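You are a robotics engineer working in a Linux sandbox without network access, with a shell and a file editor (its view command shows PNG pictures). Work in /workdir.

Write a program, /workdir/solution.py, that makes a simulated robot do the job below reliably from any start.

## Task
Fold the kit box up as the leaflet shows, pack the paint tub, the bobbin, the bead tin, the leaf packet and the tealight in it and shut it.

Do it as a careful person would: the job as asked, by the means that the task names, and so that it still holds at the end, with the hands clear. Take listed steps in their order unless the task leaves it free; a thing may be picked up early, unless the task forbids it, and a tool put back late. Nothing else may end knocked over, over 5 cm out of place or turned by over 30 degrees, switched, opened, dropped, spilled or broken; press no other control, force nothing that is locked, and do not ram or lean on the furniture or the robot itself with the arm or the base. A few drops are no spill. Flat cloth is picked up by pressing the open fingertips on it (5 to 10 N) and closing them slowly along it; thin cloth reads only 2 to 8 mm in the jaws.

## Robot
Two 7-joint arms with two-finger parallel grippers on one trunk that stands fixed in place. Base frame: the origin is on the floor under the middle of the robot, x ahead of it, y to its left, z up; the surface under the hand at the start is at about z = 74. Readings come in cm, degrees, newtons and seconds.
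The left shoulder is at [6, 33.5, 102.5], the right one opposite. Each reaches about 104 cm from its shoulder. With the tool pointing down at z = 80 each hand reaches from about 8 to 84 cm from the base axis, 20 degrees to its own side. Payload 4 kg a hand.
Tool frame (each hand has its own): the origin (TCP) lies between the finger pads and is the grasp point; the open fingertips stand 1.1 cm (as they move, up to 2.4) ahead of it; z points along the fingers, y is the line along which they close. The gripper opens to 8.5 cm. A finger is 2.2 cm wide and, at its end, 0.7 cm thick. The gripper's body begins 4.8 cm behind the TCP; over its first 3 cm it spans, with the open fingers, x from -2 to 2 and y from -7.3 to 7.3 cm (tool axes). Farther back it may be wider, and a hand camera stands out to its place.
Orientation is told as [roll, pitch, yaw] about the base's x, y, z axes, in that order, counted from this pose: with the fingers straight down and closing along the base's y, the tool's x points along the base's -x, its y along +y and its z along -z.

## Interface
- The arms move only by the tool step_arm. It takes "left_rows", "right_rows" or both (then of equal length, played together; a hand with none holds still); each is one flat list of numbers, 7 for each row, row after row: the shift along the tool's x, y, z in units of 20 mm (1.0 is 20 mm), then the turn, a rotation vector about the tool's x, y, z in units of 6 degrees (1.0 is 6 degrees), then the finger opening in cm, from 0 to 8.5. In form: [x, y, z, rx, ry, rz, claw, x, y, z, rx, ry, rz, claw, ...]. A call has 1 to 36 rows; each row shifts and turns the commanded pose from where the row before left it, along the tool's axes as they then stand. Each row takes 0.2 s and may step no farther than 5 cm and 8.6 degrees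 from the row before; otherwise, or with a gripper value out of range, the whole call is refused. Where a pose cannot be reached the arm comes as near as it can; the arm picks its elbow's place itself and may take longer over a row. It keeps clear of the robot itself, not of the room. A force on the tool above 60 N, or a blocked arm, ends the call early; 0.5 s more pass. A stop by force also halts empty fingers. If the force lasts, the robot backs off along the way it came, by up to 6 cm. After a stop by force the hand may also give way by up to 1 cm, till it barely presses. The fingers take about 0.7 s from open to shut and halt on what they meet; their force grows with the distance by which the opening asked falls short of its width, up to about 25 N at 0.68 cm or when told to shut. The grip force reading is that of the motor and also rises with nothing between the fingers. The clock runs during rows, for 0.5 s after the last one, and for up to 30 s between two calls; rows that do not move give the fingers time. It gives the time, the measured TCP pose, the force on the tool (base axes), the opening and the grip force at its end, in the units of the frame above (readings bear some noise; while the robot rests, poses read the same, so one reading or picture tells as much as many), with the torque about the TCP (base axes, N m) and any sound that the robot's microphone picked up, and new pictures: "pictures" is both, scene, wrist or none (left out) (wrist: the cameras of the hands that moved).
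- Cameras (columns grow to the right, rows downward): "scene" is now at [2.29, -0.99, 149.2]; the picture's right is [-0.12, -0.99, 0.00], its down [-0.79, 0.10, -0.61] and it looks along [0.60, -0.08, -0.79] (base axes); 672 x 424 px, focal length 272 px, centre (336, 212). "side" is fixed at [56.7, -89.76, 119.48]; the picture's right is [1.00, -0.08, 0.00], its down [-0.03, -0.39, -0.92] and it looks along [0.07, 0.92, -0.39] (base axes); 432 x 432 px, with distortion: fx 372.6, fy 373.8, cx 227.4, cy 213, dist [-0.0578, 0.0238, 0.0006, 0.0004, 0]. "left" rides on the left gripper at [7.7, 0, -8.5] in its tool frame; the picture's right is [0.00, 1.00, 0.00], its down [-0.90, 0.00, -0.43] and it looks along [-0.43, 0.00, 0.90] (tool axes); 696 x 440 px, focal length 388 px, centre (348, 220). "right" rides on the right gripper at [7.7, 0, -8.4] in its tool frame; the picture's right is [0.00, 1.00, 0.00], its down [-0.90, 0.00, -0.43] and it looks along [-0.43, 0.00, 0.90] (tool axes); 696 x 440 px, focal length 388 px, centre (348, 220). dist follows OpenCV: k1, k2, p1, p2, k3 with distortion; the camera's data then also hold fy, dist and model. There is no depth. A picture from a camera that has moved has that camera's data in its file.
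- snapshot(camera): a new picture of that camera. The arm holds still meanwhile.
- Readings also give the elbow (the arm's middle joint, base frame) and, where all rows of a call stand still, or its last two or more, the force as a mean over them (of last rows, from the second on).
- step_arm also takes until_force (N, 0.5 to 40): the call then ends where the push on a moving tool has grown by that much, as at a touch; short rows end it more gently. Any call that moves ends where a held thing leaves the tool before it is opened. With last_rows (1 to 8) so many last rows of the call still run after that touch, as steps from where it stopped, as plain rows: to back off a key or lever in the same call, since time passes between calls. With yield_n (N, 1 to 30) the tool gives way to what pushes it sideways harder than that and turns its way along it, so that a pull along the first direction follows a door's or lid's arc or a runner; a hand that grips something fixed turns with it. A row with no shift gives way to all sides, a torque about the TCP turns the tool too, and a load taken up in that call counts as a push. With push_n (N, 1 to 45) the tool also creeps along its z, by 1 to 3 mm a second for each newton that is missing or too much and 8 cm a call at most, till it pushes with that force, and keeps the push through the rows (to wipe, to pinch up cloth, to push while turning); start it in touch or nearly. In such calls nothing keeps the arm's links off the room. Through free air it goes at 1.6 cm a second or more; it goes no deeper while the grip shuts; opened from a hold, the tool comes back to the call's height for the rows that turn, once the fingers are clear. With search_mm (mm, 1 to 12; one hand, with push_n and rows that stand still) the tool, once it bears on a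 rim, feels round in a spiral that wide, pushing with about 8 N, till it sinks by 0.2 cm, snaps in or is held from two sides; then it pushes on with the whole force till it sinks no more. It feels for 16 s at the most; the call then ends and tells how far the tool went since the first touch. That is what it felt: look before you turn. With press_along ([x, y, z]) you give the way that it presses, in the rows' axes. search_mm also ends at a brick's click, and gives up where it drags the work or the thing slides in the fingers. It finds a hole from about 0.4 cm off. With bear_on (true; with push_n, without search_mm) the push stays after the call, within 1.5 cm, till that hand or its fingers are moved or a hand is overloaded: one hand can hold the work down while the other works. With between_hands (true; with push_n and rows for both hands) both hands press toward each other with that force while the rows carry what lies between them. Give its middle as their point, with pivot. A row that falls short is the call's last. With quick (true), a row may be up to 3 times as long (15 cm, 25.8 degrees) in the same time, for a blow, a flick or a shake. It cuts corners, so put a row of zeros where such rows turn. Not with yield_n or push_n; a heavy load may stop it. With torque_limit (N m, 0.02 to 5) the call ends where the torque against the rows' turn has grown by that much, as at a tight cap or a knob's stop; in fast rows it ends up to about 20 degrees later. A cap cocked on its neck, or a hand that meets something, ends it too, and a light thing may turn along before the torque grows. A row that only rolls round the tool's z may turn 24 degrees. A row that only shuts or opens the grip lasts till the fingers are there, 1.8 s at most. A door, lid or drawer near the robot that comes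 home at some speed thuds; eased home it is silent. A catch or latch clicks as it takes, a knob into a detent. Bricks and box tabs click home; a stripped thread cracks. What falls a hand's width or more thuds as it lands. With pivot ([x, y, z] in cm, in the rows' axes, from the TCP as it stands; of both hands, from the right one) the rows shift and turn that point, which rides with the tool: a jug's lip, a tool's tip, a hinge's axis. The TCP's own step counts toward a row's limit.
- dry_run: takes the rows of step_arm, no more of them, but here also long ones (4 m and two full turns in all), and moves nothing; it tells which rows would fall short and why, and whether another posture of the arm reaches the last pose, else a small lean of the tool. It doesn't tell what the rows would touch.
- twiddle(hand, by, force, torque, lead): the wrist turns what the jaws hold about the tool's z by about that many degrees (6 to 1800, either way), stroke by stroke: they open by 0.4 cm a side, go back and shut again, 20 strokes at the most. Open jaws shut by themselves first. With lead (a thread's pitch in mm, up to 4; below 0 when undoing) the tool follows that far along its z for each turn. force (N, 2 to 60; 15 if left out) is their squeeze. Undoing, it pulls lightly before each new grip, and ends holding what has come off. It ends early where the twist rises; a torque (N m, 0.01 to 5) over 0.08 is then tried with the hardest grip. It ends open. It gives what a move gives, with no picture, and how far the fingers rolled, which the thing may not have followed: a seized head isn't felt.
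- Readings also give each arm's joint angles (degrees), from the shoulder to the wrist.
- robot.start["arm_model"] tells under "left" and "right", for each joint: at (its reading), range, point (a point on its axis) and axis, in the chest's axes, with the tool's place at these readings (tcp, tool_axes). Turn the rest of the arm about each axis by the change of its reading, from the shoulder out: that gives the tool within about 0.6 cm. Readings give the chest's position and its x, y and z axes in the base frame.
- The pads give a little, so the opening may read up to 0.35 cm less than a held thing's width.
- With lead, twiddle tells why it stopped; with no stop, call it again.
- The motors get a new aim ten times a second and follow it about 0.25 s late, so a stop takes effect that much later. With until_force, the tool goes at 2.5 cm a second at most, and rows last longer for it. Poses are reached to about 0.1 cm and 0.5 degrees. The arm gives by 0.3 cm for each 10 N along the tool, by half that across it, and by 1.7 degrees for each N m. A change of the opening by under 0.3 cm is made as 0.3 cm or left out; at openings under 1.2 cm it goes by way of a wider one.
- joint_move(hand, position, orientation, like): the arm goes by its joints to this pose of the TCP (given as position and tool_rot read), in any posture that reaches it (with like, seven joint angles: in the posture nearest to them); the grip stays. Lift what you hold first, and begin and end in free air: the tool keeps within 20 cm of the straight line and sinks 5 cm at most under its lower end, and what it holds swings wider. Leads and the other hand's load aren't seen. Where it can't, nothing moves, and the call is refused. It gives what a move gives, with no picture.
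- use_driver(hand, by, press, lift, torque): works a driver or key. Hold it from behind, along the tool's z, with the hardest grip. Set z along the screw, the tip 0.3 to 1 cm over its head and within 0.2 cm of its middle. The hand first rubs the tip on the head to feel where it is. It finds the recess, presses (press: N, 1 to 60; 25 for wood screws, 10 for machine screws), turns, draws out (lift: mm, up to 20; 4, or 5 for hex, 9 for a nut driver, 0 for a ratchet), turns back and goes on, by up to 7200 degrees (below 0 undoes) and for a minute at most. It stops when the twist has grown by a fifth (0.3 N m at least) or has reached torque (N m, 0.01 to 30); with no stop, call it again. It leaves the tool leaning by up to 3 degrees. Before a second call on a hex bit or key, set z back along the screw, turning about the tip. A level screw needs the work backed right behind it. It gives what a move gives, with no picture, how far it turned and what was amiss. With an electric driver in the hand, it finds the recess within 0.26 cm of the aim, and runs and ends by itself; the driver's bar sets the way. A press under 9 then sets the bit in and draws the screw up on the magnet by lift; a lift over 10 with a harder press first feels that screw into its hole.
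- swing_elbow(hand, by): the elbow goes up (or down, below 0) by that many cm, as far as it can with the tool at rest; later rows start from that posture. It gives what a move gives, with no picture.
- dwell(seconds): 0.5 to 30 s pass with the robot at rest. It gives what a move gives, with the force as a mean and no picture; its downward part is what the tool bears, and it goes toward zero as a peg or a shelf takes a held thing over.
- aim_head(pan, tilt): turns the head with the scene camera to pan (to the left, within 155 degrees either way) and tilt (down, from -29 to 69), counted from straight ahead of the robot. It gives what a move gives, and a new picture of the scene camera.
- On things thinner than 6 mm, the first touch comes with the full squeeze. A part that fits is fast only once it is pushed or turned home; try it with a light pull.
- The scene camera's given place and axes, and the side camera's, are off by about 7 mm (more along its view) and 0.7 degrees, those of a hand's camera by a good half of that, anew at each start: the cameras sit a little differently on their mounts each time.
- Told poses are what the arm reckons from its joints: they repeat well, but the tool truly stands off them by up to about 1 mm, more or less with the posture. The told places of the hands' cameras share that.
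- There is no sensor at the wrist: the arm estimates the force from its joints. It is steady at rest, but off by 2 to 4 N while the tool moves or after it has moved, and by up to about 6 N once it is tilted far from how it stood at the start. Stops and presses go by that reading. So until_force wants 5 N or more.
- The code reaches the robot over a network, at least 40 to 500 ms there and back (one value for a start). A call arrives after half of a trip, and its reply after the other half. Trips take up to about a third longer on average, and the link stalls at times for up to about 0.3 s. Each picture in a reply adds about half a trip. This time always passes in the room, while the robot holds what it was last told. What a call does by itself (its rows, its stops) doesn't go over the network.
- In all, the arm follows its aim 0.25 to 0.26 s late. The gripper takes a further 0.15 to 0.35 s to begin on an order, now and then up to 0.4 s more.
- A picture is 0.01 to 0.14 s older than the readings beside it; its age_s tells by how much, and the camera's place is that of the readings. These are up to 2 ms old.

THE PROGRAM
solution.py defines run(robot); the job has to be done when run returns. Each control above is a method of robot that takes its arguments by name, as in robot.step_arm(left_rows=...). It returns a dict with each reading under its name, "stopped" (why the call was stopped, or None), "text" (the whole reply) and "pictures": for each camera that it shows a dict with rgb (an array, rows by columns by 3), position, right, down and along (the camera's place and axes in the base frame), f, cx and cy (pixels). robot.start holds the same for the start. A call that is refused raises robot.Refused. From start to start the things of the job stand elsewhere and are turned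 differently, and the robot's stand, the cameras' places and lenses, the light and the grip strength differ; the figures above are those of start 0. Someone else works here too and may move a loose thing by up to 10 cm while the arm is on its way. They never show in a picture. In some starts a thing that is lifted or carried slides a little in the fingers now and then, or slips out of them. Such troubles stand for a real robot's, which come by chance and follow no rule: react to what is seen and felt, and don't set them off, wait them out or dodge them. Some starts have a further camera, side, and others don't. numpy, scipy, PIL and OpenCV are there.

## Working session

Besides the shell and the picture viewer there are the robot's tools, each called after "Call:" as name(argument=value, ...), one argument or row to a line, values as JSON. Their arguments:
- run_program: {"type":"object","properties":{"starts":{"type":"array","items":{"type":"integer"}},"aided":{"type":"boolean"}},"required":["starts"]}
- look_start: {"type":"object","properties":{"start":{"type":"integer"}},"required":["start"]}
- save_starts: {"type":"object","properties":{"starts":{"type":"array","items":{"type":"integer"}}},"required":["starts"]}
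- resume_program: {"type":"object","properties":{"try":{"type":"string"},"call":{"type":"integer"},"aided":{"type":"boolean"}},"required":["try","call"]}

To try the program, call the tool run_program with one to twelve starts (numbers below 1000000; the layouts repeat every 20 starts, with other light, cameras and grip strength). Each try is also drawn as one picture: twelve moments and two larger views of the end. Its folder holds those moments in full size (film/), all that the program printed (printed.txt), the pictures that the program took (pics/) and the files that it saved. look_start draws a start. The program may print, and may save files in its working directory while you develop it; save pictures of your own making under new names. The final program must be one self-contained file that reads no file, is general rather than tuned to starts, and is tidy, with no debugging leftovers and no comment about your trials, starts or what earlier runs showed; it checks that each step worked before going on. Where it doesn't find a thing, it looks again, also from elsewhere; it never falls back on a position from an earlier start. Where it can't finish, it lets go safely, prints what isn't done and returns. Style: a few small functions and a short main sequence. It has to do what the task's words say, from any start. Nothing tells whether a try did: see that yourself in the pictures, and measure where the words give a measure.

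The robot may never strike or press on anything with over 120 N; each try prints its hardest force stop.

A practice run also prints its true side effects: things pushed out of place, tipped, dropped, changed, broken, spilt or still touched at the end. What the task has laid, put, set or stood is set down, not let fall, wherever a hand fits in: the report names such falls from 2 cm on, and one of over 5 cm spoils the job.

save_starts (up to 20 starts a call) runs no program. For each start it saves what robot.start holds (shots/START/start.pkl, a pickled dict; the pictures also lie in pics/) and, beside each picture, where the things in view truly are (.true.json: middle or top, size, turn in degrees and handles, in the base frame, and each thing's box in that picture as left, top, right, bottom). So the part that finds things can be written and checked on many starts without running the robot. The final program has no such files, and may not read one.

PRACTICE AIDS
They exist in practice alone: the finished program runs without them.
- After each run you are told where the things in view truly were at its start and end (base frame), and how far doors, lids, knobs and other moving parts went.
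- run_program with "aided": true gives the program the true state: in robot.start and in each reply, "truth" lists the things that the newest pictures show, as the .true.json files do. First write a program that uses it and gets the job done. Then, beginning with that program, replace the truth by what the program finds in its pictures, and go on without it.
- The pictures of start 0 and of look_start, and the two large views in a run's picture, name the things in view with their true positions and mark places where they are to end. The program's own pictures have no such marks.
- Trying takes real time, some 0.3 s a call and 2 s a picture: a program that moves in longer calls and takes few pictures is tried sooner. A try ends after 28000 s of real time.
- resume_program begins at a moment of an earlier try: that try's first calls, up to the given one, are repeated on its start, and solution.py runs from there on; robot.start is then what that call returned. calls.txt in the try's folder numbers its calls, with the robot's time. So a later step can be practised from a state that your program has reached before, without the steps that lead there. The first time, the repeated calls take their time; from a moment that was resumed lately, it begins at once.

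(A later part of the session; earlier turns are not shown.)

```bash
cd /workdir; ls; wc -l sol.py; sed -n 1,330p sol.py
```

```text
__pycache__
dev.py
e1.py
e10.py
e11.py
e12.py
e13.py
e14.py
e15.py
e16.py
e17.py
e18.py
e19.py
e2.py
e20.py
e21.py
e22.py
e23.py
e24.py
e25.py
e26.py
e27.py
e28.py
e29.py
e3.py
e30.py
e31.py
e32.py
e33.py
e34.py
e4.py
e5.py
e6.py
e7.py
e8.py
e9.py
last.sh
lay.py
lg.sh
lib0.py
mk.sh
mkd.py
ortho.py
pics
prim.py
rc.py
runs
shots
sm.py
sol.py
sol_v1.py
solution.py
start0
t1.py
t2.py
t3.py
t4.py
tv1.py
v
vl.py
xlib.py
865 sol.py
"""Fold the kit box as its leaflet shows, pack the five goods in it and shut it.

Lengths are in cm and angles in degrees. Poses are given in the box's frame: the origin lies on the table under
the middle of the box's floor, x points to the lid, y to the left and z up.
"""
import re
from collections import namedtuple
from contextlib import contextmanager

import cv2
import numpy as np
from scipy.optimize import least_squares
from scipy.spatial.transform import Rotation

# The robot
DOWN = np.diag([-1.0, 1.0, -1.0])
LEFT_SHOULDER = np.array([6.0, 33.5, 102.5])
WRIST_REACH = (27.0, 72.0)
FINGER = 1.1                # half of a finger's width
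CAMERA_DOUBT = {"scene": [0.7, 0.7, 1.2, 0.7, 0.7, 0.7], "left": [0.4] * 6, "right": [0.4] * 6}

# The box
CARD = 0.25
BOARD = 0.9                 # thickness of the board under the goods
WALL = 5.1                  # height of the finished walls
FLOOR_X, FLOOR_Y = 7.15, 9.65
LID_WORK_X = 41.0           # with the box this near, the far end of its lid is in reach
PACKING_X = 45.5            # with the box this near, a finger gets behind the open lid

# Rims of the card's left half, each from front to back, and their height
RIMS = {
    "front": ([[(-17.4, 0.0), (-17.4, 3.2)], [(-17.2, 8.9), (-12.8, 9.3)]], CARD),
    "side": ([[(-12.55, 10.2), (-12.55, 13.3), (-10.7, 14.3), (-7.0, 14.3)], [(-6.7, 14.5), (6.7, 14.5)],
              [(7.0, 14.3), (10.7, 14.3), (12.55, 13.3), (12.55, 10.6)]], CARD),
    "wing": ([[(13.6, 10.7), (15.2, 12.05), (17.15, 13.2), (23.2, 13.2), (24.6, 9.5)]], CARD),
    "flap": ([[(25.5, 8.6), (29.4, 7.5), (29.4, 0.0)]], CARD),
    "tray foot": ([[(-7.28, 0.0), (-7.28, 9.0)]], 0.0),
    "tray top": ([[(-5.5, 9.53), (5.5, 9.53)]], 4.97),
}

# size: across the grip and along it; grip: height of the fingertips; place: x, y and the hand's yaw in the box;
# hue: range of its telling colour, none for white; purity: least saturation or whiteness; band: the colour's height
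Good = namedtuple("Good", "name size height grip place hue purity band")
GOODS = [
    Good("paint tub", (3.6, 3.6), 3.0, 1.4, (-1.3, 6.2, 90), (195, 220), 130, 2.5),
    Good("bobbin", (4.0, 4.0), 2.4, 0.9, (3.3, -2.7, 180), None, 180, 2.3),
    Good("bead tin", (4.6, 4.6), 2.2, 0.8, (3.0, 3.7, 180), (41, 65), 150, 1.8),
    Good("leaf packet", (3.6, 5.6), 2.0, 0.6, (-1.9, 0.0, 180), (105, 165), 80, 1.0),
    Good("tealight", (3.8, 3.8), 1.9, 0.6, (-0.7, -6.1, 90), (348, 372), 130, 0.9),
]
Spot = namedtuple("Spot", "x y z yaw")


class Trouble(Exception):
    """A step did not work."""


# ---------------------------------------------------------------- geometry

def unit(angle):
    return np.array([np.cos(np.radians(angle)), np.sin(np.radians(angle))])


def turn(x=0.0, y=0.0, z=0.0):
    return Rotation.from_rotvec([x, y, z], degrees=True).as_matrix()


def tool_axes(yaw, lean_x=0.0, lean_y=0.0):
    """Fingers down and turned by yaw, then the hand's body leant towards +x and +y."""
    return turn(-lean_y, lean_x) @ turn(z=yaw) @ DOWN


def tool_angles(axes, near_yaw):
    """The inverse of tool_axes."""
    up = -axes[:, 2]
    slope = max(np.hypot(*up[:2]), 1e-9)
    lean = np.degrees(np.arctan2(slope, up[2])) * up[:2] / slope
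    rest = tool_axes(0, *lean).T @ axes
    yaw = np.degrees(np.arctan2(rest[0, 1], rest[0, 0]))
    return near_yaw + (yaw - near_yaw + 180) % 360 - 180, *lean


def tip_length(gap):
    """How far the fingertips stand ahead of the TCP."""
    return np.sqrt(5.749 ** 2 - (gap / 2 - 0.55) ** 2) - 3.3


def pose(x, y, z, yaw, lean_x=0.0, lean_y=0.0, gap=0.0, touch=(0.0, 0.0)):
    """The pose that puts the fingertips' point `touch` (tool x and y) at x, y, z."""
    tip = np.array([x, y, z]) - tool_axes(yaw, lean_x, lean_y)[:, :2] @ touch
    return np.array([*tip, yaw, lean_x, lean_y, gap])


def shifted(goal, x=0.0, y=0.0, z=0.0):
    return goal + [x, y, z, 0, 0, 0, 0]


def about_back_crease(points, tilt):
    crease = np.array([FLOOR_X, 0, CARD / 2])
    return crease + (points - crease) @ turn(y=tilt).T


class Box:
    """Where the box lies in the base frame."""

    def __init__(self, x, y, yaw, table):
        self.x, self.y, self.yaw, self.table = x, y, yaw, table
        self.origin, self.axes = np.array([x, y, table]), turn(z=yaw)

    def world(self, points):
        return self.origin + np.asarray(points) @ self.axes.T

    def local(self, points):
        return (np.asarray(points) - self.origin) @ self.axes


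# ---------------------------------------------------------------- hands

class Hand:
    """One arm. It keeps the commanded pose, since rows count from there."""

    def __init__(self, cell, name, side):
        self.cell, self.name, self.side = cell, name, side
        self.yaw, self.gap = 0.0, min(float(self.read("grip_width")), 8.5)
        self.sync()

    def read(self, what):
        return np.array(self.cell.reading[f"{self.name}_{what}"])

    def force(self):
        return self.read("contact_force") @ self.cell.box.axes

    def sync(self):
        self.tcp = self.read("position")
        self.axes = Rotation.from_euler("xyz", self.read("tool_rot"), degrees=True).as_matrix() @ DOWN

    def aim(self, gap=None):
        """The commanded pose."""
        box, gap = self.cell.box, self.gap if gap is None else gap
        tip = box.local(self.tcp + self.axes[:, 2] * tip_length(gap))
        return np.array([*tip, *tool_angles(box.axes.T @ self.axes, self.yaw), gap])

    def lag(self):
        """How far the hand stays behind its aim."""
        return (self.tcp - self.read("position")) @ self.cell.box.axes

    def row(self, goal):
        axes = self.cell.box.axes @ tool_axes(*goal[3:6])
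        tcp = self.cell.box.world(goal[:3]) - axes[:, 2] * tip_length(goal[6])
        shift = (tcp - self.tcp) @ self.axes / 2
        twist = Rotation.from_matrix(self.axes.T @ axes).as_rotvec(degrees=True) / 6
        self.tcp, self.axes, self.yaw, self.gap = tcp, axes, goal[3], goal[6]
        return [float(value) for value in (*shift, *twist, goal[6])]

    def move(self, *goals, step=3.0, twist=7.5, **options):
        """Go through the poses. Returns False where until_force ended the move."""
        path, rows = [], []
        for goal in goals:
            start = self.aim(goal[6])
            way = goal - start
            count = max(np.linalg.norm(way[:3]) / step, (abs(way[3]) + np.hypot(*way[4:6])) / twist, 0.5)
            for between in np.linspace(start, goal, int(np.ceil(count - 1e-6)) + 1)[1:]:
                path.append(between)
                rows.append(self.row(between))
        for first in range(0, len(rows), 36):
            reply = self.cell.call("step_arm", **{self.name + "_rows": sum(rows[first:first + 36], [])}, **options)
            stop = reply["stopped"] or ""
            if stop or "out of reach" in reply["text"]:
                self.yaw = path[first][3] + (path[min(first + 35, len(path) - 1)][3] - path[first][3]) / 2
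                self.cell.left.sync()
                self.cell.right.sync()
                if "left the tool" in stop:
                    done = first + int(re.search(r"row (\d+)", stop).group(1))
                    return self.move(*path[done - 1:], **options)
                if "changed by" in stop:
                    return False
                raise Trouble(f"the {self.name} hand could not move on: {stop or 'out of reach'}")
        if np.linalg.norm(self.force()) < 3.5:
            self.tcp = self.read("position")
        return True

    def touch(self, goal, force=5, step=0.2):
        """Go towards a pose till something is met, and tell whether it was."""
        return not self.move(goal, step=step, until_force=force)

    def grip(self, gap):
        self.move(self.aim(gap))

    def reach(self, goal, height):
        """Go to a pose by way of the given height."""
        start = self.aim()
        self.move(shifted(start, z=max(height - start[2], 0)), shifted(goal, z=max(height - goal[2], 0)), goal)

    def press(self, goal, force):
        """Bear down on a point till release."""
        inward = LEFT_SHOULDER[:2] * [1, self.side] - self.tcp[:2]
        ease = 0.011 * force * inward / np.linalg.norm(inward) @ self.cell.box.axes[:2, :2]
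        rows = [shifted(goal, *(share * ease)) for share in (0, 0, 0, 0, 0.5, 1, 1)]
        self.move(*rows, push_n=force, bear_on=True, press_along=list(-self.axes[2]))
        self.sync()

    def release(self):
        self.move(shifted(self.aim(), z=6))
        self.sync()

    def park(self, x=0.0, yaw=None, height=12.0):
        self.reach(pose(x, 19 * self.side, height, self.yaw if yaw is None else yaw, 0, 10 * self.side), height)


# ---------------------------------------------------------------- eyes

def rim_marks(rims):
    """Points along the rims, as (name, side) pairs name them, and the way out of the card at each."""
    points, normals = [], []
    for name, side in rims:
        lines, z = RIMS[name]
        for line in map(np.array, lines):
            for a, b in zip(line, line[1:]):
                length = np.linalg.norm(b - a)
                for x, y in np.linspace(a, b, int(length / 0.5) + 2)[1:-1]:
                    points.append((x, y * side, z))
                    normals.append(((a[1] - b[1]) / length, (b[0] - a[0]) / length * side, 0))
    return np.array(points), np.array(normals)


def both(*names):
    return {(name, side) for name in names for side in (1, -1)}


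class View:
    """A picture and the place of its camera, set right by the camera's mounting error."""

    def __init__(self, name, picture, error):
        self.name, self.picture = name, picture
        self.rgb = np.ascontiguousarray(picture["rgb"], np.uint8)
        red, _, blue = np.moveaxis(self.rgb.astype(np.float32), 2, 0)
        self.teal = np.clip(0.5 + 2.5 * (blue - red - 4) / (blue + red + 20), 0, 1)
        self.centre = np.array([picture["cx"], picture["cy"]]) - 0.5
        self.correct(error)

    def correct(self, error):
        axes = np.column_stack([self.picture[key] for key in ("right", "down", "along")])
        self.position, self.axes = self.picture["position"] + axes @ error[:3], axes @ turn(*error[3:])

    def project(self, points):
        ahead = (points - self.position) @ self.axes
        return self.centre + self.picture["f"] * ahead[..., :2] / np.maximum(ahead[..., 2:], 1e-3)

    def on_plane(self, pixels, z):
        rays = np.insert((pixels - self.centre) / self.picture["f"], 2, 1, axis=-1) @ self.axes.T
        return self.position + rays * ((z - self.position[2]) / rays[..., 2])[..., None]

    def sample(self, image, points, outside=np.nan):
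        """The image's values at a two-dimensional array of points."""
        pixels = np.clip(self.project(points), -1e4, 1e4).astype(np.float32)
        return cv2.remap(image, pixels, None, cv2.INTER_LINEAR, borderValue=outside)

    def find_rims(self, box, points, normals, span):
        """Pixels where the card ends within span of the marks, and which marks they belong to."""
        steps = np.linspace(-span - 0.6, span + 0.6, int((span + 0.6) * 40) + 1)
        teal = self.sample(self.teal, box.world(points[:, None] + steps[:, None] * normals[:, None]))
        ends = (teal[:, :-1] >= 0.5) & (teal[:, 1:] < 0.5) & (abs(steps[:-1]) <= span)
        best = np.where(ends, abs(steps[:-1]), np.inf).argmin(1)
        before, after = (teal[np.arange(len(best)), np.clip(best + k, 0, len(steps) - 1)] for k in (0, 1))
        clear = np.array([row[max(k - 12, 0):k + 1].max() - row[k:k + 12].min() for row, k in zip(teal, best)])
        good = ends.any(1) & (clear > 0.7)
        offset = steps[best[good]] + 0.05 * (before[good] - 0.5) / (before[good] - after[good])
        return self.project(box.world(points[good] + offset[:, None] * normals[good])), good


class Cell:
    """The robot, and what it knows of the box and of its cameras."""

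    def __init__(self, robot):
        self.robot, self.reading = robot, robot.start
        self.box = Box(0.0, 0.0, 0.0, 74.0)
        self.rims = both("front", "side", "wing", "flap")
        self.errors = {name: np.zeros(6) for name in CAMERA_DOUBT}
        self.clicks = 0
        self.left, self.right = Hand(self, "left", 1), Hand(self, "right", -1)

    def call(self, control, **arguments):
        self.reading = getattr(self.robot, control)(**arguments)
        self.clicks += "".join(re.findall(r"heard:.*", self.reading["text"])).count("click")
        return self.reading

    def look(self, *cameras):
        return [View(name, self.robot.snapshot(camera=name)["pictures"][name], self.errors[name])
                for name in cameras]

    def search(self, views):
        """Place the box roughly, within 12 cm of where it was thought to be."""
        points, normals = rim_marks(self.rims)
        shifts = np.mgrid[-12:13, -12:13, 0:1].reshape(3, -1).T[:, None]
        best = []
        for yaw in range(-32, 33, 4):
            box = Box(self.box.x, self.box.y, yaw, self.box.table)
            inner, outer = box.world(points - normals) + shifts, box.world(points + normals) + shifts
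            score = sum(np.nansum(v.sample(v.teal, inner) - v.sample(v.teal, outer), axis=1) for v in views)
            best.append((score.max(), *(box.origin + shifts[score.argmax(), 0])[:2], yaw))
        self.box = Box(*max(best)[1:], self.box.table)

    def fit(self, views, spans, calibrate=False):
        """Fit the box, and on request the cameras too, to the rims seen. Tells how well it is pinned down."""
        points, normals = rim_marks(self.rims)
        names = list(CAMERA_DOUBT) if calibrate else []

        def adopt(values):
            self.box = Box(*values[:3], self.box.table)
            self.errors.update(zip(names, values[3:].reshape(-1, 6)))
            for view in views:
                view.correct(self.errors[view.name])

        def misfit(values):
            adopt(values)
            gaps = [((self.box.local(view.on_plane(pixels, self.box.table + points[good, 2])) - points[good])
                     * normals[good]).sum(1) for view, (pixels, good) in zip(views, found)]
            doubts = [0.1 * self.errors[name] / CAMERA_DOUBT[name] for name in names]
            return np.concatenate([*gaps, *doubts, 0.05 * (values[:3] - start[:3])])

        for span in spans:
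            found = [view.find_rims(self.box, points, normals, span) for view in views]
            start = np.concatenate([[self.box.x, self.box.y, self.box.yaw], *(self.errors[n] for n in names)])
            gaps = misfit(least_squares(misfit, start, loss="cauchy", f_scale=span / 5).x)
        ways = np.concatenate([normals[good] for _, good in found])
        return (ways[abs(gaps[:len(ways)]) < 0.2, :2] ** 2).sum(0).min()

    def track(self):
        """Look where the box is now. Returns how far it has moved."""
        before = self.box
```

```bash
cd /workdir; sed -n 330,900p sol.py
```

```text
        before = self.box
        views = self.look("scene", "left", "right")
        if self.fit(views, (1.0, 0.4)) < 20:
            self.box = before
            self.search(views)
            if self.fit(views, (1.5, 0.8, 0.4)) < 10:
                self.box = before
                raise Trouble("the box is not to be seen")
        return np.linalg.norm(self.box.origin - before.origin)


def find_blank(cell):
    """Find the flat box with the head camera."""
    for pan in (0, -40, 40):
        cell.call("aim_head", pan=pan, tilt=57)
        view, = cell.look("scene")
        count, _, stats, centres = cv2.connectedComponentsWithStats((view.teal > 0.9).astype(np.uint8))
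        for label in np.argsort(-stats[1:, cv2.CC_STAT_AREA])[:2] + 1:
            x, y, _ = view.on_plane(centres[label], cell.box.table)
            cell.box = Box(x - 4, y, 0, cell.box.table)
            cell.search([view])
            if cell.fit([view], (2.0, 1.0)) > 15:
                return
    raise Trouble("the flat box is not to be seen")


def survey(cell):
    """Find the box, feel the table's height, and learn from views all round how the cameras sit."""
    for hand in (cell.left, cell.right):
        hand.move(pose(45, 38 * hand.side, 24, 0))
    find_blank(cell)
    cell.call("aim_head", pan=float(np.degrees(np.arctan2(cell.box.y + 5, cell.box.x))), tilt=58)
    views = cell.look("scene")
    cell.right.reach(pose(0, -2, 2.5, 0), 16)
    if not cell.right.touch(pose(0, -2, -2, 0)):
        raise Trouble("no table was felt under the box")
    cell.box = Box(cell.box.x, cell.box.y, cell.box.yaw, cell.box.table + cell.right.aim()[2] - CARD)
    for hand in (cell.right, cell.left):
        for yaw, x, z in ((0, -2, 10), (90, 0, 18), (180, 0, 10), (270, 4, 18)):
            hand.reach(pose(x, 6 * hand.side, z, yaw * hand.side, -5, 17 * hand.side), 10)
            views += cell.look(hand.name)
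        hand.park()
    cell.fit(views, (2.5, 1.2, 0.6, 0.4), calibrate=True)


# ---------------------------------------------------------------- folding

@contextmanager
def held_down(cell, hand, goal, force):
    """Hold the box to the table with one finger."""
    cell.track()
    for _ in range(3):
        hand.reach(shifted(goal, z=1), max(goal[2] + 4, 9))
        hand.press(shifted(goal, z=0.8), force)
        if cell.track() < 1 and hand.force()[2] > force / 2:
            break
        hand.release()
    else:
        raise Trouble("the box could not be held down")
    yield
    hand.release()
    hand.park(goal[0])


class Panel:
    """A flat panel, worked with the side of a finger at one point of its crease."""

    def __init__(self, name, crease, outward, length, yaw, lean_x=0.0):
        self.name, self.crease, self.outward = name, np.array(crease, float), np.array(outward, float)
        self.length, self.yaw, self.lean_x = length, yaw, lean_x
        self.table = 0.0

    def pose(self, out, up, lean=0.0):
        face = -FINGER * round(tool_axes(self.yaw)[:2, 0] @ self.outward)
        lean_x, lean_y = lean * self.outward + (self.lean_x, 0)
        x, y = self.crease + out * self.outward
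        return pose(x, y, self.table + up, self.yaw, lean_x, lean_y, touch=(face, 0))

    def pushing(self, angle):
        """The pose in which the finger holds the panel at this angle."""
        (cos, sin), under = unit(angle), 0.85
        if angle < 90:
            r = self.length - np.interp(angle, [40, 80], [0.4, 0])
            return self.pose(r * cos + CARD / 2 * sin, max(0.25, CARD / 2 + r * sin - under))
        r = self.length - under
        lean = np.interp(angle, [90, 130], [0, 15])
        return self.pose(r * cos + CARD / 2 * sin, CARD / 2 + r * sin - CARD / 2 * cos, lean)


def pry(hand, panel, extra=0.0):
    """Drag a panel's free edge up by friction, so that it stays ajar."""
    length = panel.length
    for bite in (0.75, 0.9, 1.0):
        panel.table = 0.0
        hand.reach(panel.pose(length + 0.7, 0.7), 8)
        if not hand.touch(panel.pose(length + 0.7, -0.6)):
            raise Trouble(f"no table was felt beside the {panel.name}")
        panel.table = hand.aim()[2]
        met = hand.touch(panel.pose(length - 1.0, 0), force=7)
        miss = (hand.aim() - panel.pose(length, 0))[:2] @ panel.outward
        if met and abs(miss) < 0.5:
            arc = [(length - bite) * unit(a) + (miss, extra * min(a / 20, 1)) for a in (0, *np.linspace(0, 50, 15))]
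            hand.move(*(panel.pose(*point) for point in arc), step=0.5)
            lifted = hand.force()[:2] @ panel.outward > 4.5
            out, up = length * unit(50)
            hand.move(panel.pose(out + 1, up + extra + 0.5), panel.pose(length + 0.6, up - 0.5), step=1.5)
            if lifted:
                return
        hand.reach(panel.pose(length + 0.7, 10), 10)
        hand.cell.track()
    raise Trouble(f"the {panel.name} would not come off the table")


def fold(hand, panel, angle):
    """Pry a panel up and bend it to this angle; it springs back by a good third of that."""
    pry(hand, panel)
    hand.move(panel.pose(panel.length + 0.6, 0.25), step=1.5)
    hand.move(*(panel.pushing(a) for a in (15, *np.linspace(15, angle, int(angle / 5)))), step=0.5)
    for _ in range(3):
        hand.move(*[shifted(panel.pushing(angle), *np.clip(hand.lag(), -1, 1))] * 3, step=0.3)
    back = [panel.pushing(a) for a in np.linspace(angle, 90, 7)]
    hand.move(*back, panel.pose(2.5, panel.length), panel.pose(2.5, panel.length + 3), step=1)
    hand.move(panel.pose(1, 12))
    hand.cell.look(hand.name)


def side_panel(hand):
    return Panel(f"{hand.name} side", (0, FLOOR_Y * hand.side), (0, hand.side), 4.85, 270 * hand.side)


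def floor_hold(cell, hand):
    return held_down(cell, hand, pose(0, 5 * hand.side, CARD, 270 * hand.side, 0, 22 * hand.side), 28)


def fold_sides(cell):
    for hand, holder in ((cell.right, cell.left), (cell.left, cell.right)):
        with floor_hold(cell, holder):
            fold(hand, side_panel(hand), 148)
            cell.rims -= {("side", hand.side)}
            hand.park()


def fold_ear(hand, end):
    """Swing the front (-1) or back (1) ear far inwards, so that it comes to rest square to its side."""
    def pushing(angle):
        cos, sin = unit(angle)
        off = CARD / 2 + 0.8 * abs(sin) + FINGER * abs(cos)
        x, y = 6.85 + 4.2 * cos + off * sin, FLOOR_Y + 0.4 - 4.2 * sin + off * cos
        return pose(x * end, y * hand.side, 2.3, 270 * hand.side, min(-8 * end, 0), 10 * hand.side)

    hand.reach(pushing(-55), 8)
    hand.move(*map(pushing, np.linspace(-55, 162, 22)), *[pushing(162)] * 8, step=1)
    hand.move(*map(pushing, np.linspace(162, 70, 7)), step=2)


def fold_ears(cell):
    for hand, holder in ((cell.left, cell.right), (cell.right, cell.left)):
        side = side_panel(hand)
        with floor_hold(cell, holder):
            fold_ear(hand, -1)
            fold_ear(hand, 1)
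            hand.reach(side.pose(2.8, 4), 8)
            hand.move(*[side.pose(0.05, 4)] * 3, side.pose(1.5, 4), step=0.5)
            hand.reach(side.pose(1, 12), 12)
            cell.look(hand.name)
            hand.park()


FRONT_Y = 4.5               # where the left hand works on the front wall


def inner_wall_point(wall, bend, r):
    """x and z on the inner wall's back, r from its crease, with the front wall up and the rest bent on."""
    point = 4.85 * unit(wall) + 0.75 * unit(wall + 0.75 * bend) + r * unit(wall + bend)
    out, up = point + CARD / 2 * unit(wall + bend - 90)
    return -FLOOR_X - out, CARD / 2 + up


def raise_front(cell):
    """Stand the front wall up and start the two creases at its top."""
    hand = cell.left

    def finger(x, z):
        return pose(x, FRONT_Y, z, 0, touch=(-FINGER, 0))

    def at_edge(wall, bend):
        x, z = inner_wall_point(wall, bend, 4.65)
        return finger(x + 0.4, z - np.interp(wall, [35, 55], [1.2, 1.6]))

    def at_back(wall, bend, r):
        return finger(*inner_wall_point(wall, bend, r))

    pry(hand, Panel("front wall", (-12, FRONT_Y), (-1, 0), 5.7, 0), extra=0.5)
    cell.rims -= both("front")
    hand.park(-12)
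    cell.track()
    hand.reach(finger(-18.7, 0.3), 8)
    hand.move(finger(-17, 0.3), step=0.5)
    hand.move(*(at_edge(*state) for state in ((2, 20), (5, 27), (9, 33), (14, 38))),
              *(at_edge(wall, 40) for wall in range(20, 61, 5)),
              *(at_back(wall, 40, 2.9) for wall in range(65, 96, 5)), step=1)
    hand.move(*(at_back(92, bend, np.interp(bend, [40, 70], [2.9, 3.6])) for bend in range(45, 76, 5)),
              *[at_back(92, 75, 3.6)] * 10, step=0.5)
    hand.move(at_back(92, 40, 3.4), at_back(70, 35, 3.4), at_back(40, 20, 3.4), finger(-17, 11), step=1.5)


def roll_inner_wall(cell):
    """Roll the inner wall down with one finger, while the other backs the front wall."""
    hand, r = cell.left, 4.0
    wide = r + 1.5

    def far_finger(x, z, gap=wide, thickness=0.7):
        return pose(x, FRONT_Y, z, 90, gap=gap, touch=(0, -gap / 2 - thickness))

    def hanging(angle):
        cos, sin = unit(angle)
        x = -6.42 + r * sin + CARD / 2 * cos
        z = np.interp(angle, [50, 90], [4.75, 5.1]) - r * cos + CARD / 2 * sin
        return far_finger(x, z, x + np.interp(angle, [40, 70], [7.35, 7.95]), 0)

    hand.park(-12)
    cell.track()
    hand.reach(far_finger(-15, 11), 11)
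    hand.move(far_finger(-14, 7.5))
    hand.move(*(far_finger(*inner_wall_point(wall, 35, 2.9)) for wall in range(45, 96, 5)),
              *(far_finger(*inner_wall_point(92, bend, np.interp(bend, [40, 85], [2.9, r + 0.6])))
                for bend in range(40, 86, 5)), step=1)
    hand.move(*map(hanging, range(88, 19, -4)), step=0.5)


def lock_front(cell):
    """Pinch and rock the two walls together, then press on their top till the tabs click into the floor."""
    hand, clicks = cell.left, cell.clicks

    def pinching(lean, width, gap=0.0):
        return pose(-7.3, FRONT_Y, 1.2, 90, -lean, gap=gap, touch=(0, width / 2))

    for _ in range(3):
        hand.move(*[pinching(0, 2.0)] * 3)
        for rock in range(6):
            for lean in (6, -3):
                hand.move(*[pinching(lean, hand.read("grip_width"))] * 2, twist=1.5)
            if rock > 1 and hand.read("grip_width") < 1.1:
                break
        hand.grip(3)
        hand.reach(pose(-6.3, FRONT_Y, 9, 90, gap=3), 9)
        hand.grip(0)
        hand.move(pose(-6.3, FRONT_Y, WALL + 0.9, 90))
        hand.press(pose(-6.3, FRONT_Y, WALL + 0.7, 90), 18)
        hand.release()
        if cell.clicks > clicks:
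            return
        hand.grip(6)
        hand.move(pose(-5.5, FRONT_Y, 9, 90, gap=6))
        hand.move(pose(-5.5, FRONT_Y, 1.2, 90, gap=6), step=0.5, until_force=12)
        hand.move(pinching(0, 3.0, 3.0), step=0.5)
    raise Trouble("the inner wall's tabs did not click")


def fold_front(cell):
    cell.left.park(-12, 0)
    with held_down(cell, cell.right, pose(4, 2, CARD, -180, 15, -22), 28):
        raise_front(cell)
        roll_inner_wall(cell)
        lock_front(cell)


def pinch_front(hand, goal):
    """Take the front wall between the fingers, coming along the tool's axis."""
    away = -8 * tool_axes(*goal[3:6])[:, 2]
    wide = goal + [0, 0, 0, 0, 0, 0, 6]
    hand.reach(shifted(wide, *away), 12)
    hand.move(wide, step=1.5)
    hand.move(goal, goal)
    hand.grip(0)
    if not 0.6 < hand.read("grip_width") < 1.4:
        raise Trouble("the front wall is not between the fingers")


def slide_box(cell, goal, x):
    """Slide the pinched box to this distance from the robot, square to it, and let it go."""
    hand = cell.left
    cell.box = Box(x, cell.box.y, 0, cell.box.table)
    hand.move(goal, step=1, twist=2)
    hand.grip(4)
    hand.move(shifted(hand.aim(), *(-8 * tool_axes(*goal[3:6])[:, 2])), step=2)


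def fold_back(cell):
    """Bend the back wall's crease by tipping the tray up over it, while the lid is held flat."""
    hand, wall = cell.right, pose(-6.78, FRONT_Y, 2, 90)

    def pushing(tilt, bite=0.55):
        return pose(*about_back_crease(np.array([-7.3 + bite, -1, 2.2]), tilt), 0, touch=(-FINGER, 0))

    cell.track()
    pinch_front(cell.left, wall)
    slide_box(cell, wall, LID_WORK_X)
    cell.left.park(8, 270)
    hand.park(-4, 0)
    with lid_hold(cell, cell.left, 1.5):
        hand.reach(pushing(0, -1.2), 9)
        hand.move(pushing(0, 0), pushing(0), *map(pushing, range(0, 21, 2)), step=0.5)
        hand.move(*map(pushing, range(24, 93, 4)), *[pushing(92)] * 10, step=1)
        hand.move(*(pushing(tilt, 0.3) for tilt in range(88, 55, -4)), pushing(56, -1), pushing(56, -4), step=1)
        hand.park(0, height=20)
        cell.look("scene", "right")


def lid_hold(cell, hand, y):
    return held_down(cell, hand, pose(18.5, y, CARD, 270 * hand.side, 0, 25 * hand.side), 35)


def fold_lid_edges(cell):
    """The flap stays springy, since it is what holds the lid shut; the wings are to stand square."""
    cell.right.park(20, 0)
    for hand, holder, y in ((cell.right, cell.left, 1.5), (cell.left, cell.right, -3)):
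        with lid_hold(cell, holder, y):
            if hand is cell.right:
                hand.move(pose(27, -12, 10, 0))
                fold(hand, Panel("lid's flap", (25.4, 0), (1, 0), 4.0, 0), 100)
                cell.rims -= both("flap")
                hand.park(20, -270)
            fold(hand, Panel(f"{hand.name} wing", (19.5, 9.2 * hand.side), (0, hand.side), 4.05, 270 * hand.side,
                             -10), 156)
            cell.rims -= {("wing", hand.side)}
            hand.park(19)


def set_tray_down(cell):
    """Rock the tray back on to its floor, which lifts the lid."""
    def pinching(tilt):
        axes = turn(y=tilt) @ tool_axes(90, 0, 40)
        return pose(*about_back_crease(np.array([-6.78, 3, 2.6]), tilt), *tool_angles(axes, 90))

    hand, tilt = cell.left, 39
    hand.park(8, 90, 20)
    pinch_front(hand, pinching(tilt))
    hand.move(*map(pinching, np.linspace(tilt, 0, 9)), step=1.5, twist=4)
    slide_box(cell, pinching(0), PACKING_X)
    cell.rims = both("tray foot", "tray top")
    hand.park(-2, 0)
    cell.track()


# ---------------------------------------------------------------- packing

def blobs(view, good):
    """The outlines of the patches that have a good's colour, from its purest shade to its faintest."""
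    hue, saturation, value = cv2.split(cv2.cvtColor(cv2.blur(view.rgb, (3, 3)), cv2.COLOR_RGB2HSV_FULL))
    for share in (1.0, 0.8, 0.65, 0.5):
        if good.hue:
            mask = ((hue * 1.406 - good.hue[0]) % 360 <= np.ptp(good.hue)) & (saturation > share * good.purity)
        else:
            mask = (saturation < 45) & (value > share * good.purity)
        mask = cv2.morphologyEx(mask.astype(np.uint8), cv2.MORPH_CLOSE, np.ones((3, 3)))
        for contour in cv2.findContours(mask, cv2.RETR_EXTERNAL, cv2.CHAIN_APPROX_NONE)[0]:
            hull = cv2.convexHull(contour)[:, 0]
            whole = hull.min() > 1 and (hull.max(0) < np.array(mask.shape[::-1]) - 2).all()
            if whole and cv2.contourArea(contour) > max(0.7 * cv2.contourArea(hull), 60):
                yield hull


def ground_under(cell, view, x, y):
    """The height of what a good stands on: the box's floor, the wooden table or the grey board."""
    if in_box(Spot(x, y, 0, 0)):
        return CARD
    ring = np.array([[(x, y, BOARD) + 3.3 * np.append(unit(angle), 0) for angle in range(0, 360, 10)]])
    return 0.0 if np.nanmedian(view.sample(view.teal, cell.box.world(ring))) < 0.2 else BOARD


def spot_good(cell, good, views):
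    """Where a good stands according to the first view that shows it, or None."""
    def measure(view, hull, ground):
        outline = cell.box.local(view.on_plane(hull, cell.box.table + ground + good.band))[:, :2]
        (x, y), sides, angle = cv2.minAreaRect(outline.astype(np.float32))
        return np.abs(np.sort(sides) - good.size).max(), Spot(x, y, ground, angle + 90 * (sides[0] < sides[1]))

    for view in views:
        found = []
        for hull in blobs(view, good):
            _, spot = measure(view, hull, BOARD)
            if -22 < spot.x < 36 and -30 < spot.y < 55:
                found.append(measure(view, hull, ground_under(cell, view, spot.x, spot.y)))
        if found and min(found)[0] < 0.6 + 0.8 * (good.height - good.band):
            return min(found)[1]
    return None


def find_good(cell, good):
    """Look for a good from where the hand is, and then from other places."""
    for lookout in (None, (-4, 28), (-4, 5), (10, 38), (-12, 18)):
        if lookout:
            cell.left.reach(pose(*lookout, 22, 0, 0, 15), 11)
        spot = spot_good(cell, good, cell.look("left", "scene"))
        if spot:
            return spot
    raise Trouble(f"the {good.name} is not to be seen")


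def in_box(spot):
    return abs(spot.x) < FLOOR_X - 1.5 and abs(spot.y) < FLOOR_Y - 1.5


def holding(good, x, y, z, yaw, lean, gap):
    """The hand on a good that stands at x, y, z; it leans about the line of its grip, away from its camera."""
    return pose(x, y, z + good.grip, yaw, *(lean * unit(yaw)), gap=gap)


def choose_grip(cell, good, spot):
    """The yaw and the least lean with which the hand gets both to the good and to its place."""
    def reached(x, y, yaw, lean):
        wrists = [cell.box.world([x, y, z] - 33.4 * tool_axes(yaw, *(lean * unit(yaw)))[:, 2]) for z in (1, 9)]
        return all(WRIST_REACH[0] < np.linalg.norm(wrist - LEFT_SHOULDER) < WRIST_REACH[1] for wrist in wrists)

    round_good = good.size[0] == good.size[1]
    yaws = range(0, 271, 15) if round_good else [(spot.yaw + 20) % 180 - 20 + half for half in (0, 180)]
    for lean in (0, 8, 16, 24, 32):
        for yaw in sorted(yaws, key=lambda yaw: abs(yaw - good.place[2])):
            if reached(spot.x, spot.y, yaw, lean) and reached(*good.place, lean):
                return yaw, lean
    raise Trouble(f"the {good.name} is out of reach")


def carry(cell, good, spot):
    """Try once to take a good to its place in the box."""
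    hand, width, high = cell.left, good.size[0], WALL + 1.3
    yaw, lean = choose_grip(cell, good, spot)
    hand.reach(holding(good, spot.x, spot.y, high + 1, yaw, lean, width + 2.4), 10)
    near = spot_good(cell, good, cell.look("left"))
    if not near or np.hypot(near.x - spot.x, near.y - spot.y) > 2.5:
        return
    hand.move(holding(good, near.x, near.y, near.z + good.height, yaw, lean, width + 2.4))
    if hand.touch(holding(good, *near[:3], yaw, lean, width + 2.4), force=7, step=0.5):
        return
    hand.grip(width - 1)
    x, y, place_yaw = good.place
    for goal in ((near.x, near.y, high, yaw), (x, 17, high, place_yaw), (x, y, high, place_yaw)):
        if abs(hand.read("grip_width") - width) > 0.7:
            return
        hand.move(holding(good, *goal, lean, width - 1), step=2)
    hand.touch(holding(good, x, y, CARD, place_yaw, lean, width - 1), force=6, step=0.5)
    hand.grip(width + 0.6)


def pack_goods(cell):
    cell.right.park(8, -180, 16)
    for good in GOODS:
        for _ in range(5):
            spot = find_good(cell, good)
            if in_box(spot):
                break
            carry(cell, good, spot)
            cell.left.move(shifted(cell.left.aim(), z=max(11 - cell.left.aim()[2], 0)), step=1.5)
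        else:
            raise Trouble(f"the {good.name} could not be packed")


# ---------------------------------------------------------------- shutting

def lid_point(wall, bend, r, flap=0.0, flap_r=0.0):
    """x and z on the lid's outside, with the back wall up and the lid and its flap bent on by these angles."""
    lid = wall + bend
    point = 4.95 * unit(wall) + r * unit(lid) + flap_r * unit(lid + flap) + CARD / 2 * unit(lid + flap - 90)
    return point + (FLOOR_X, CARD / 2)


def tuck_flap(cell):
    """Push the lid over from behind, slide on over its edge, and bend the flap in behind the front wall."""
    hand = cell.right

    def finger(point, face, y=FRONT_Y):
        return pose(point[0], y, point[1], -180, 0, -15, touch=(face * FINGER, 0))

    def behind(wall, bend):
        if wall + bend < 90:
            return finger(lid_point(wall, bend, 13.4) - (0, 2.1), -1, 0)
        return finger(lid_point(wall, bend, 11.3) + (0, 0.2), -1, np.interp(wall + bend, [100, 150], [0, FRONT_Y]))

    hand.reach(shifted(behind(22, 0), y=-14), 12)
    hand.move(behind(22, 0))
    hand.move(*(behind(wall, max(0, wall / 3 - 15)) for wall in range(25, 77, 3)),
              *(behind(min(90, 70.5 + bend / 2), bend) for bend in range(15, 61, 5)), step=1)
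    hand.move(*(finger(lid_point(90, 65, 13.3, 53, r) + (0, 0.2), 1) for r in (0, 2)), step=0.7)
    hand.move(finger((-6.0, 8.7), 1), finger((-4.85, 7.8), 1), step=0.4)
    hand.move(finger((-4.9, 6.6), 1), step=0.4)
    if hand.force()[2] < 12:
        hand.move(finger((-5.5, 5.6), 1), step=0.4)
    tucked = hand.force()[2] < 12
    hand.move(*[shifted(hand.aim(), x=-1.3, z=0.1)] * 3, step=0.4)
    hand.reach(finger((-8.5, 13), 0), 13)
    return tucked


def shut_box(cell):
    hand = cell.right
    cell.left.park(-8, 0)
    with held_down(cell, cell.left, pose(-7.5, 8.3, WALL, 0, 0, 40), 22):
        if not tuck_flap(cell):
            raise Trouble("the flap did not go in")
    hand.reach(pose(-3.5, 0, 8, -180), 13)
    hand.touch(pose(-3.5, 0, WALL, -180), force=10, step=0.3)
    hand.park(-3, -270, 9)
    cell.look("right", "scene")


# ---------------------------------------------------------------- the job

def let_go(cell):
    """Set down what a hand holds, and lift both hands clear."""
    for hand in (cell.left, cell.right):
        try:
            hand.sync()
            if hand.read("finger_force") > 10 and hand.read("grip_width") > 0.5:
                if hand.read("grip_width") > 3:
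                    hand.touch(shifted(hand.aim(), z=-hand.aim()[2]), force=6, step=0.5)
                hand.grip(min(hand.read("grip_width") + 1.5, 8.5))
            hand.move(shifted(hand.aim(), z=max(18 - hand.aim()[2], 0)), step=1.5)
        except (Trouble, cell.robot.Refused) as trouble:
            print(f"While letting go: {trouble}.")


STEPS = [survey, fold_sides, fold_ears, fold_front, fold_back, fold_lid_edges, set_tray_down, pack_goods, shut_box]


def run(robot):
    cell = Cell(robot)
    for index, step in enumerate(STEPS):
        try:
            step(cell)
        except (Trouble, robot.Refused) as trouble:
            print(f"Stopped: {trouble}.")
            print("Not done:", ", ".join(rest.__name__.replace("_", " ") for rest in STEPS[index:]))
            let_go(cell)
            return
    print("The box is folded, packed and shut.")
```

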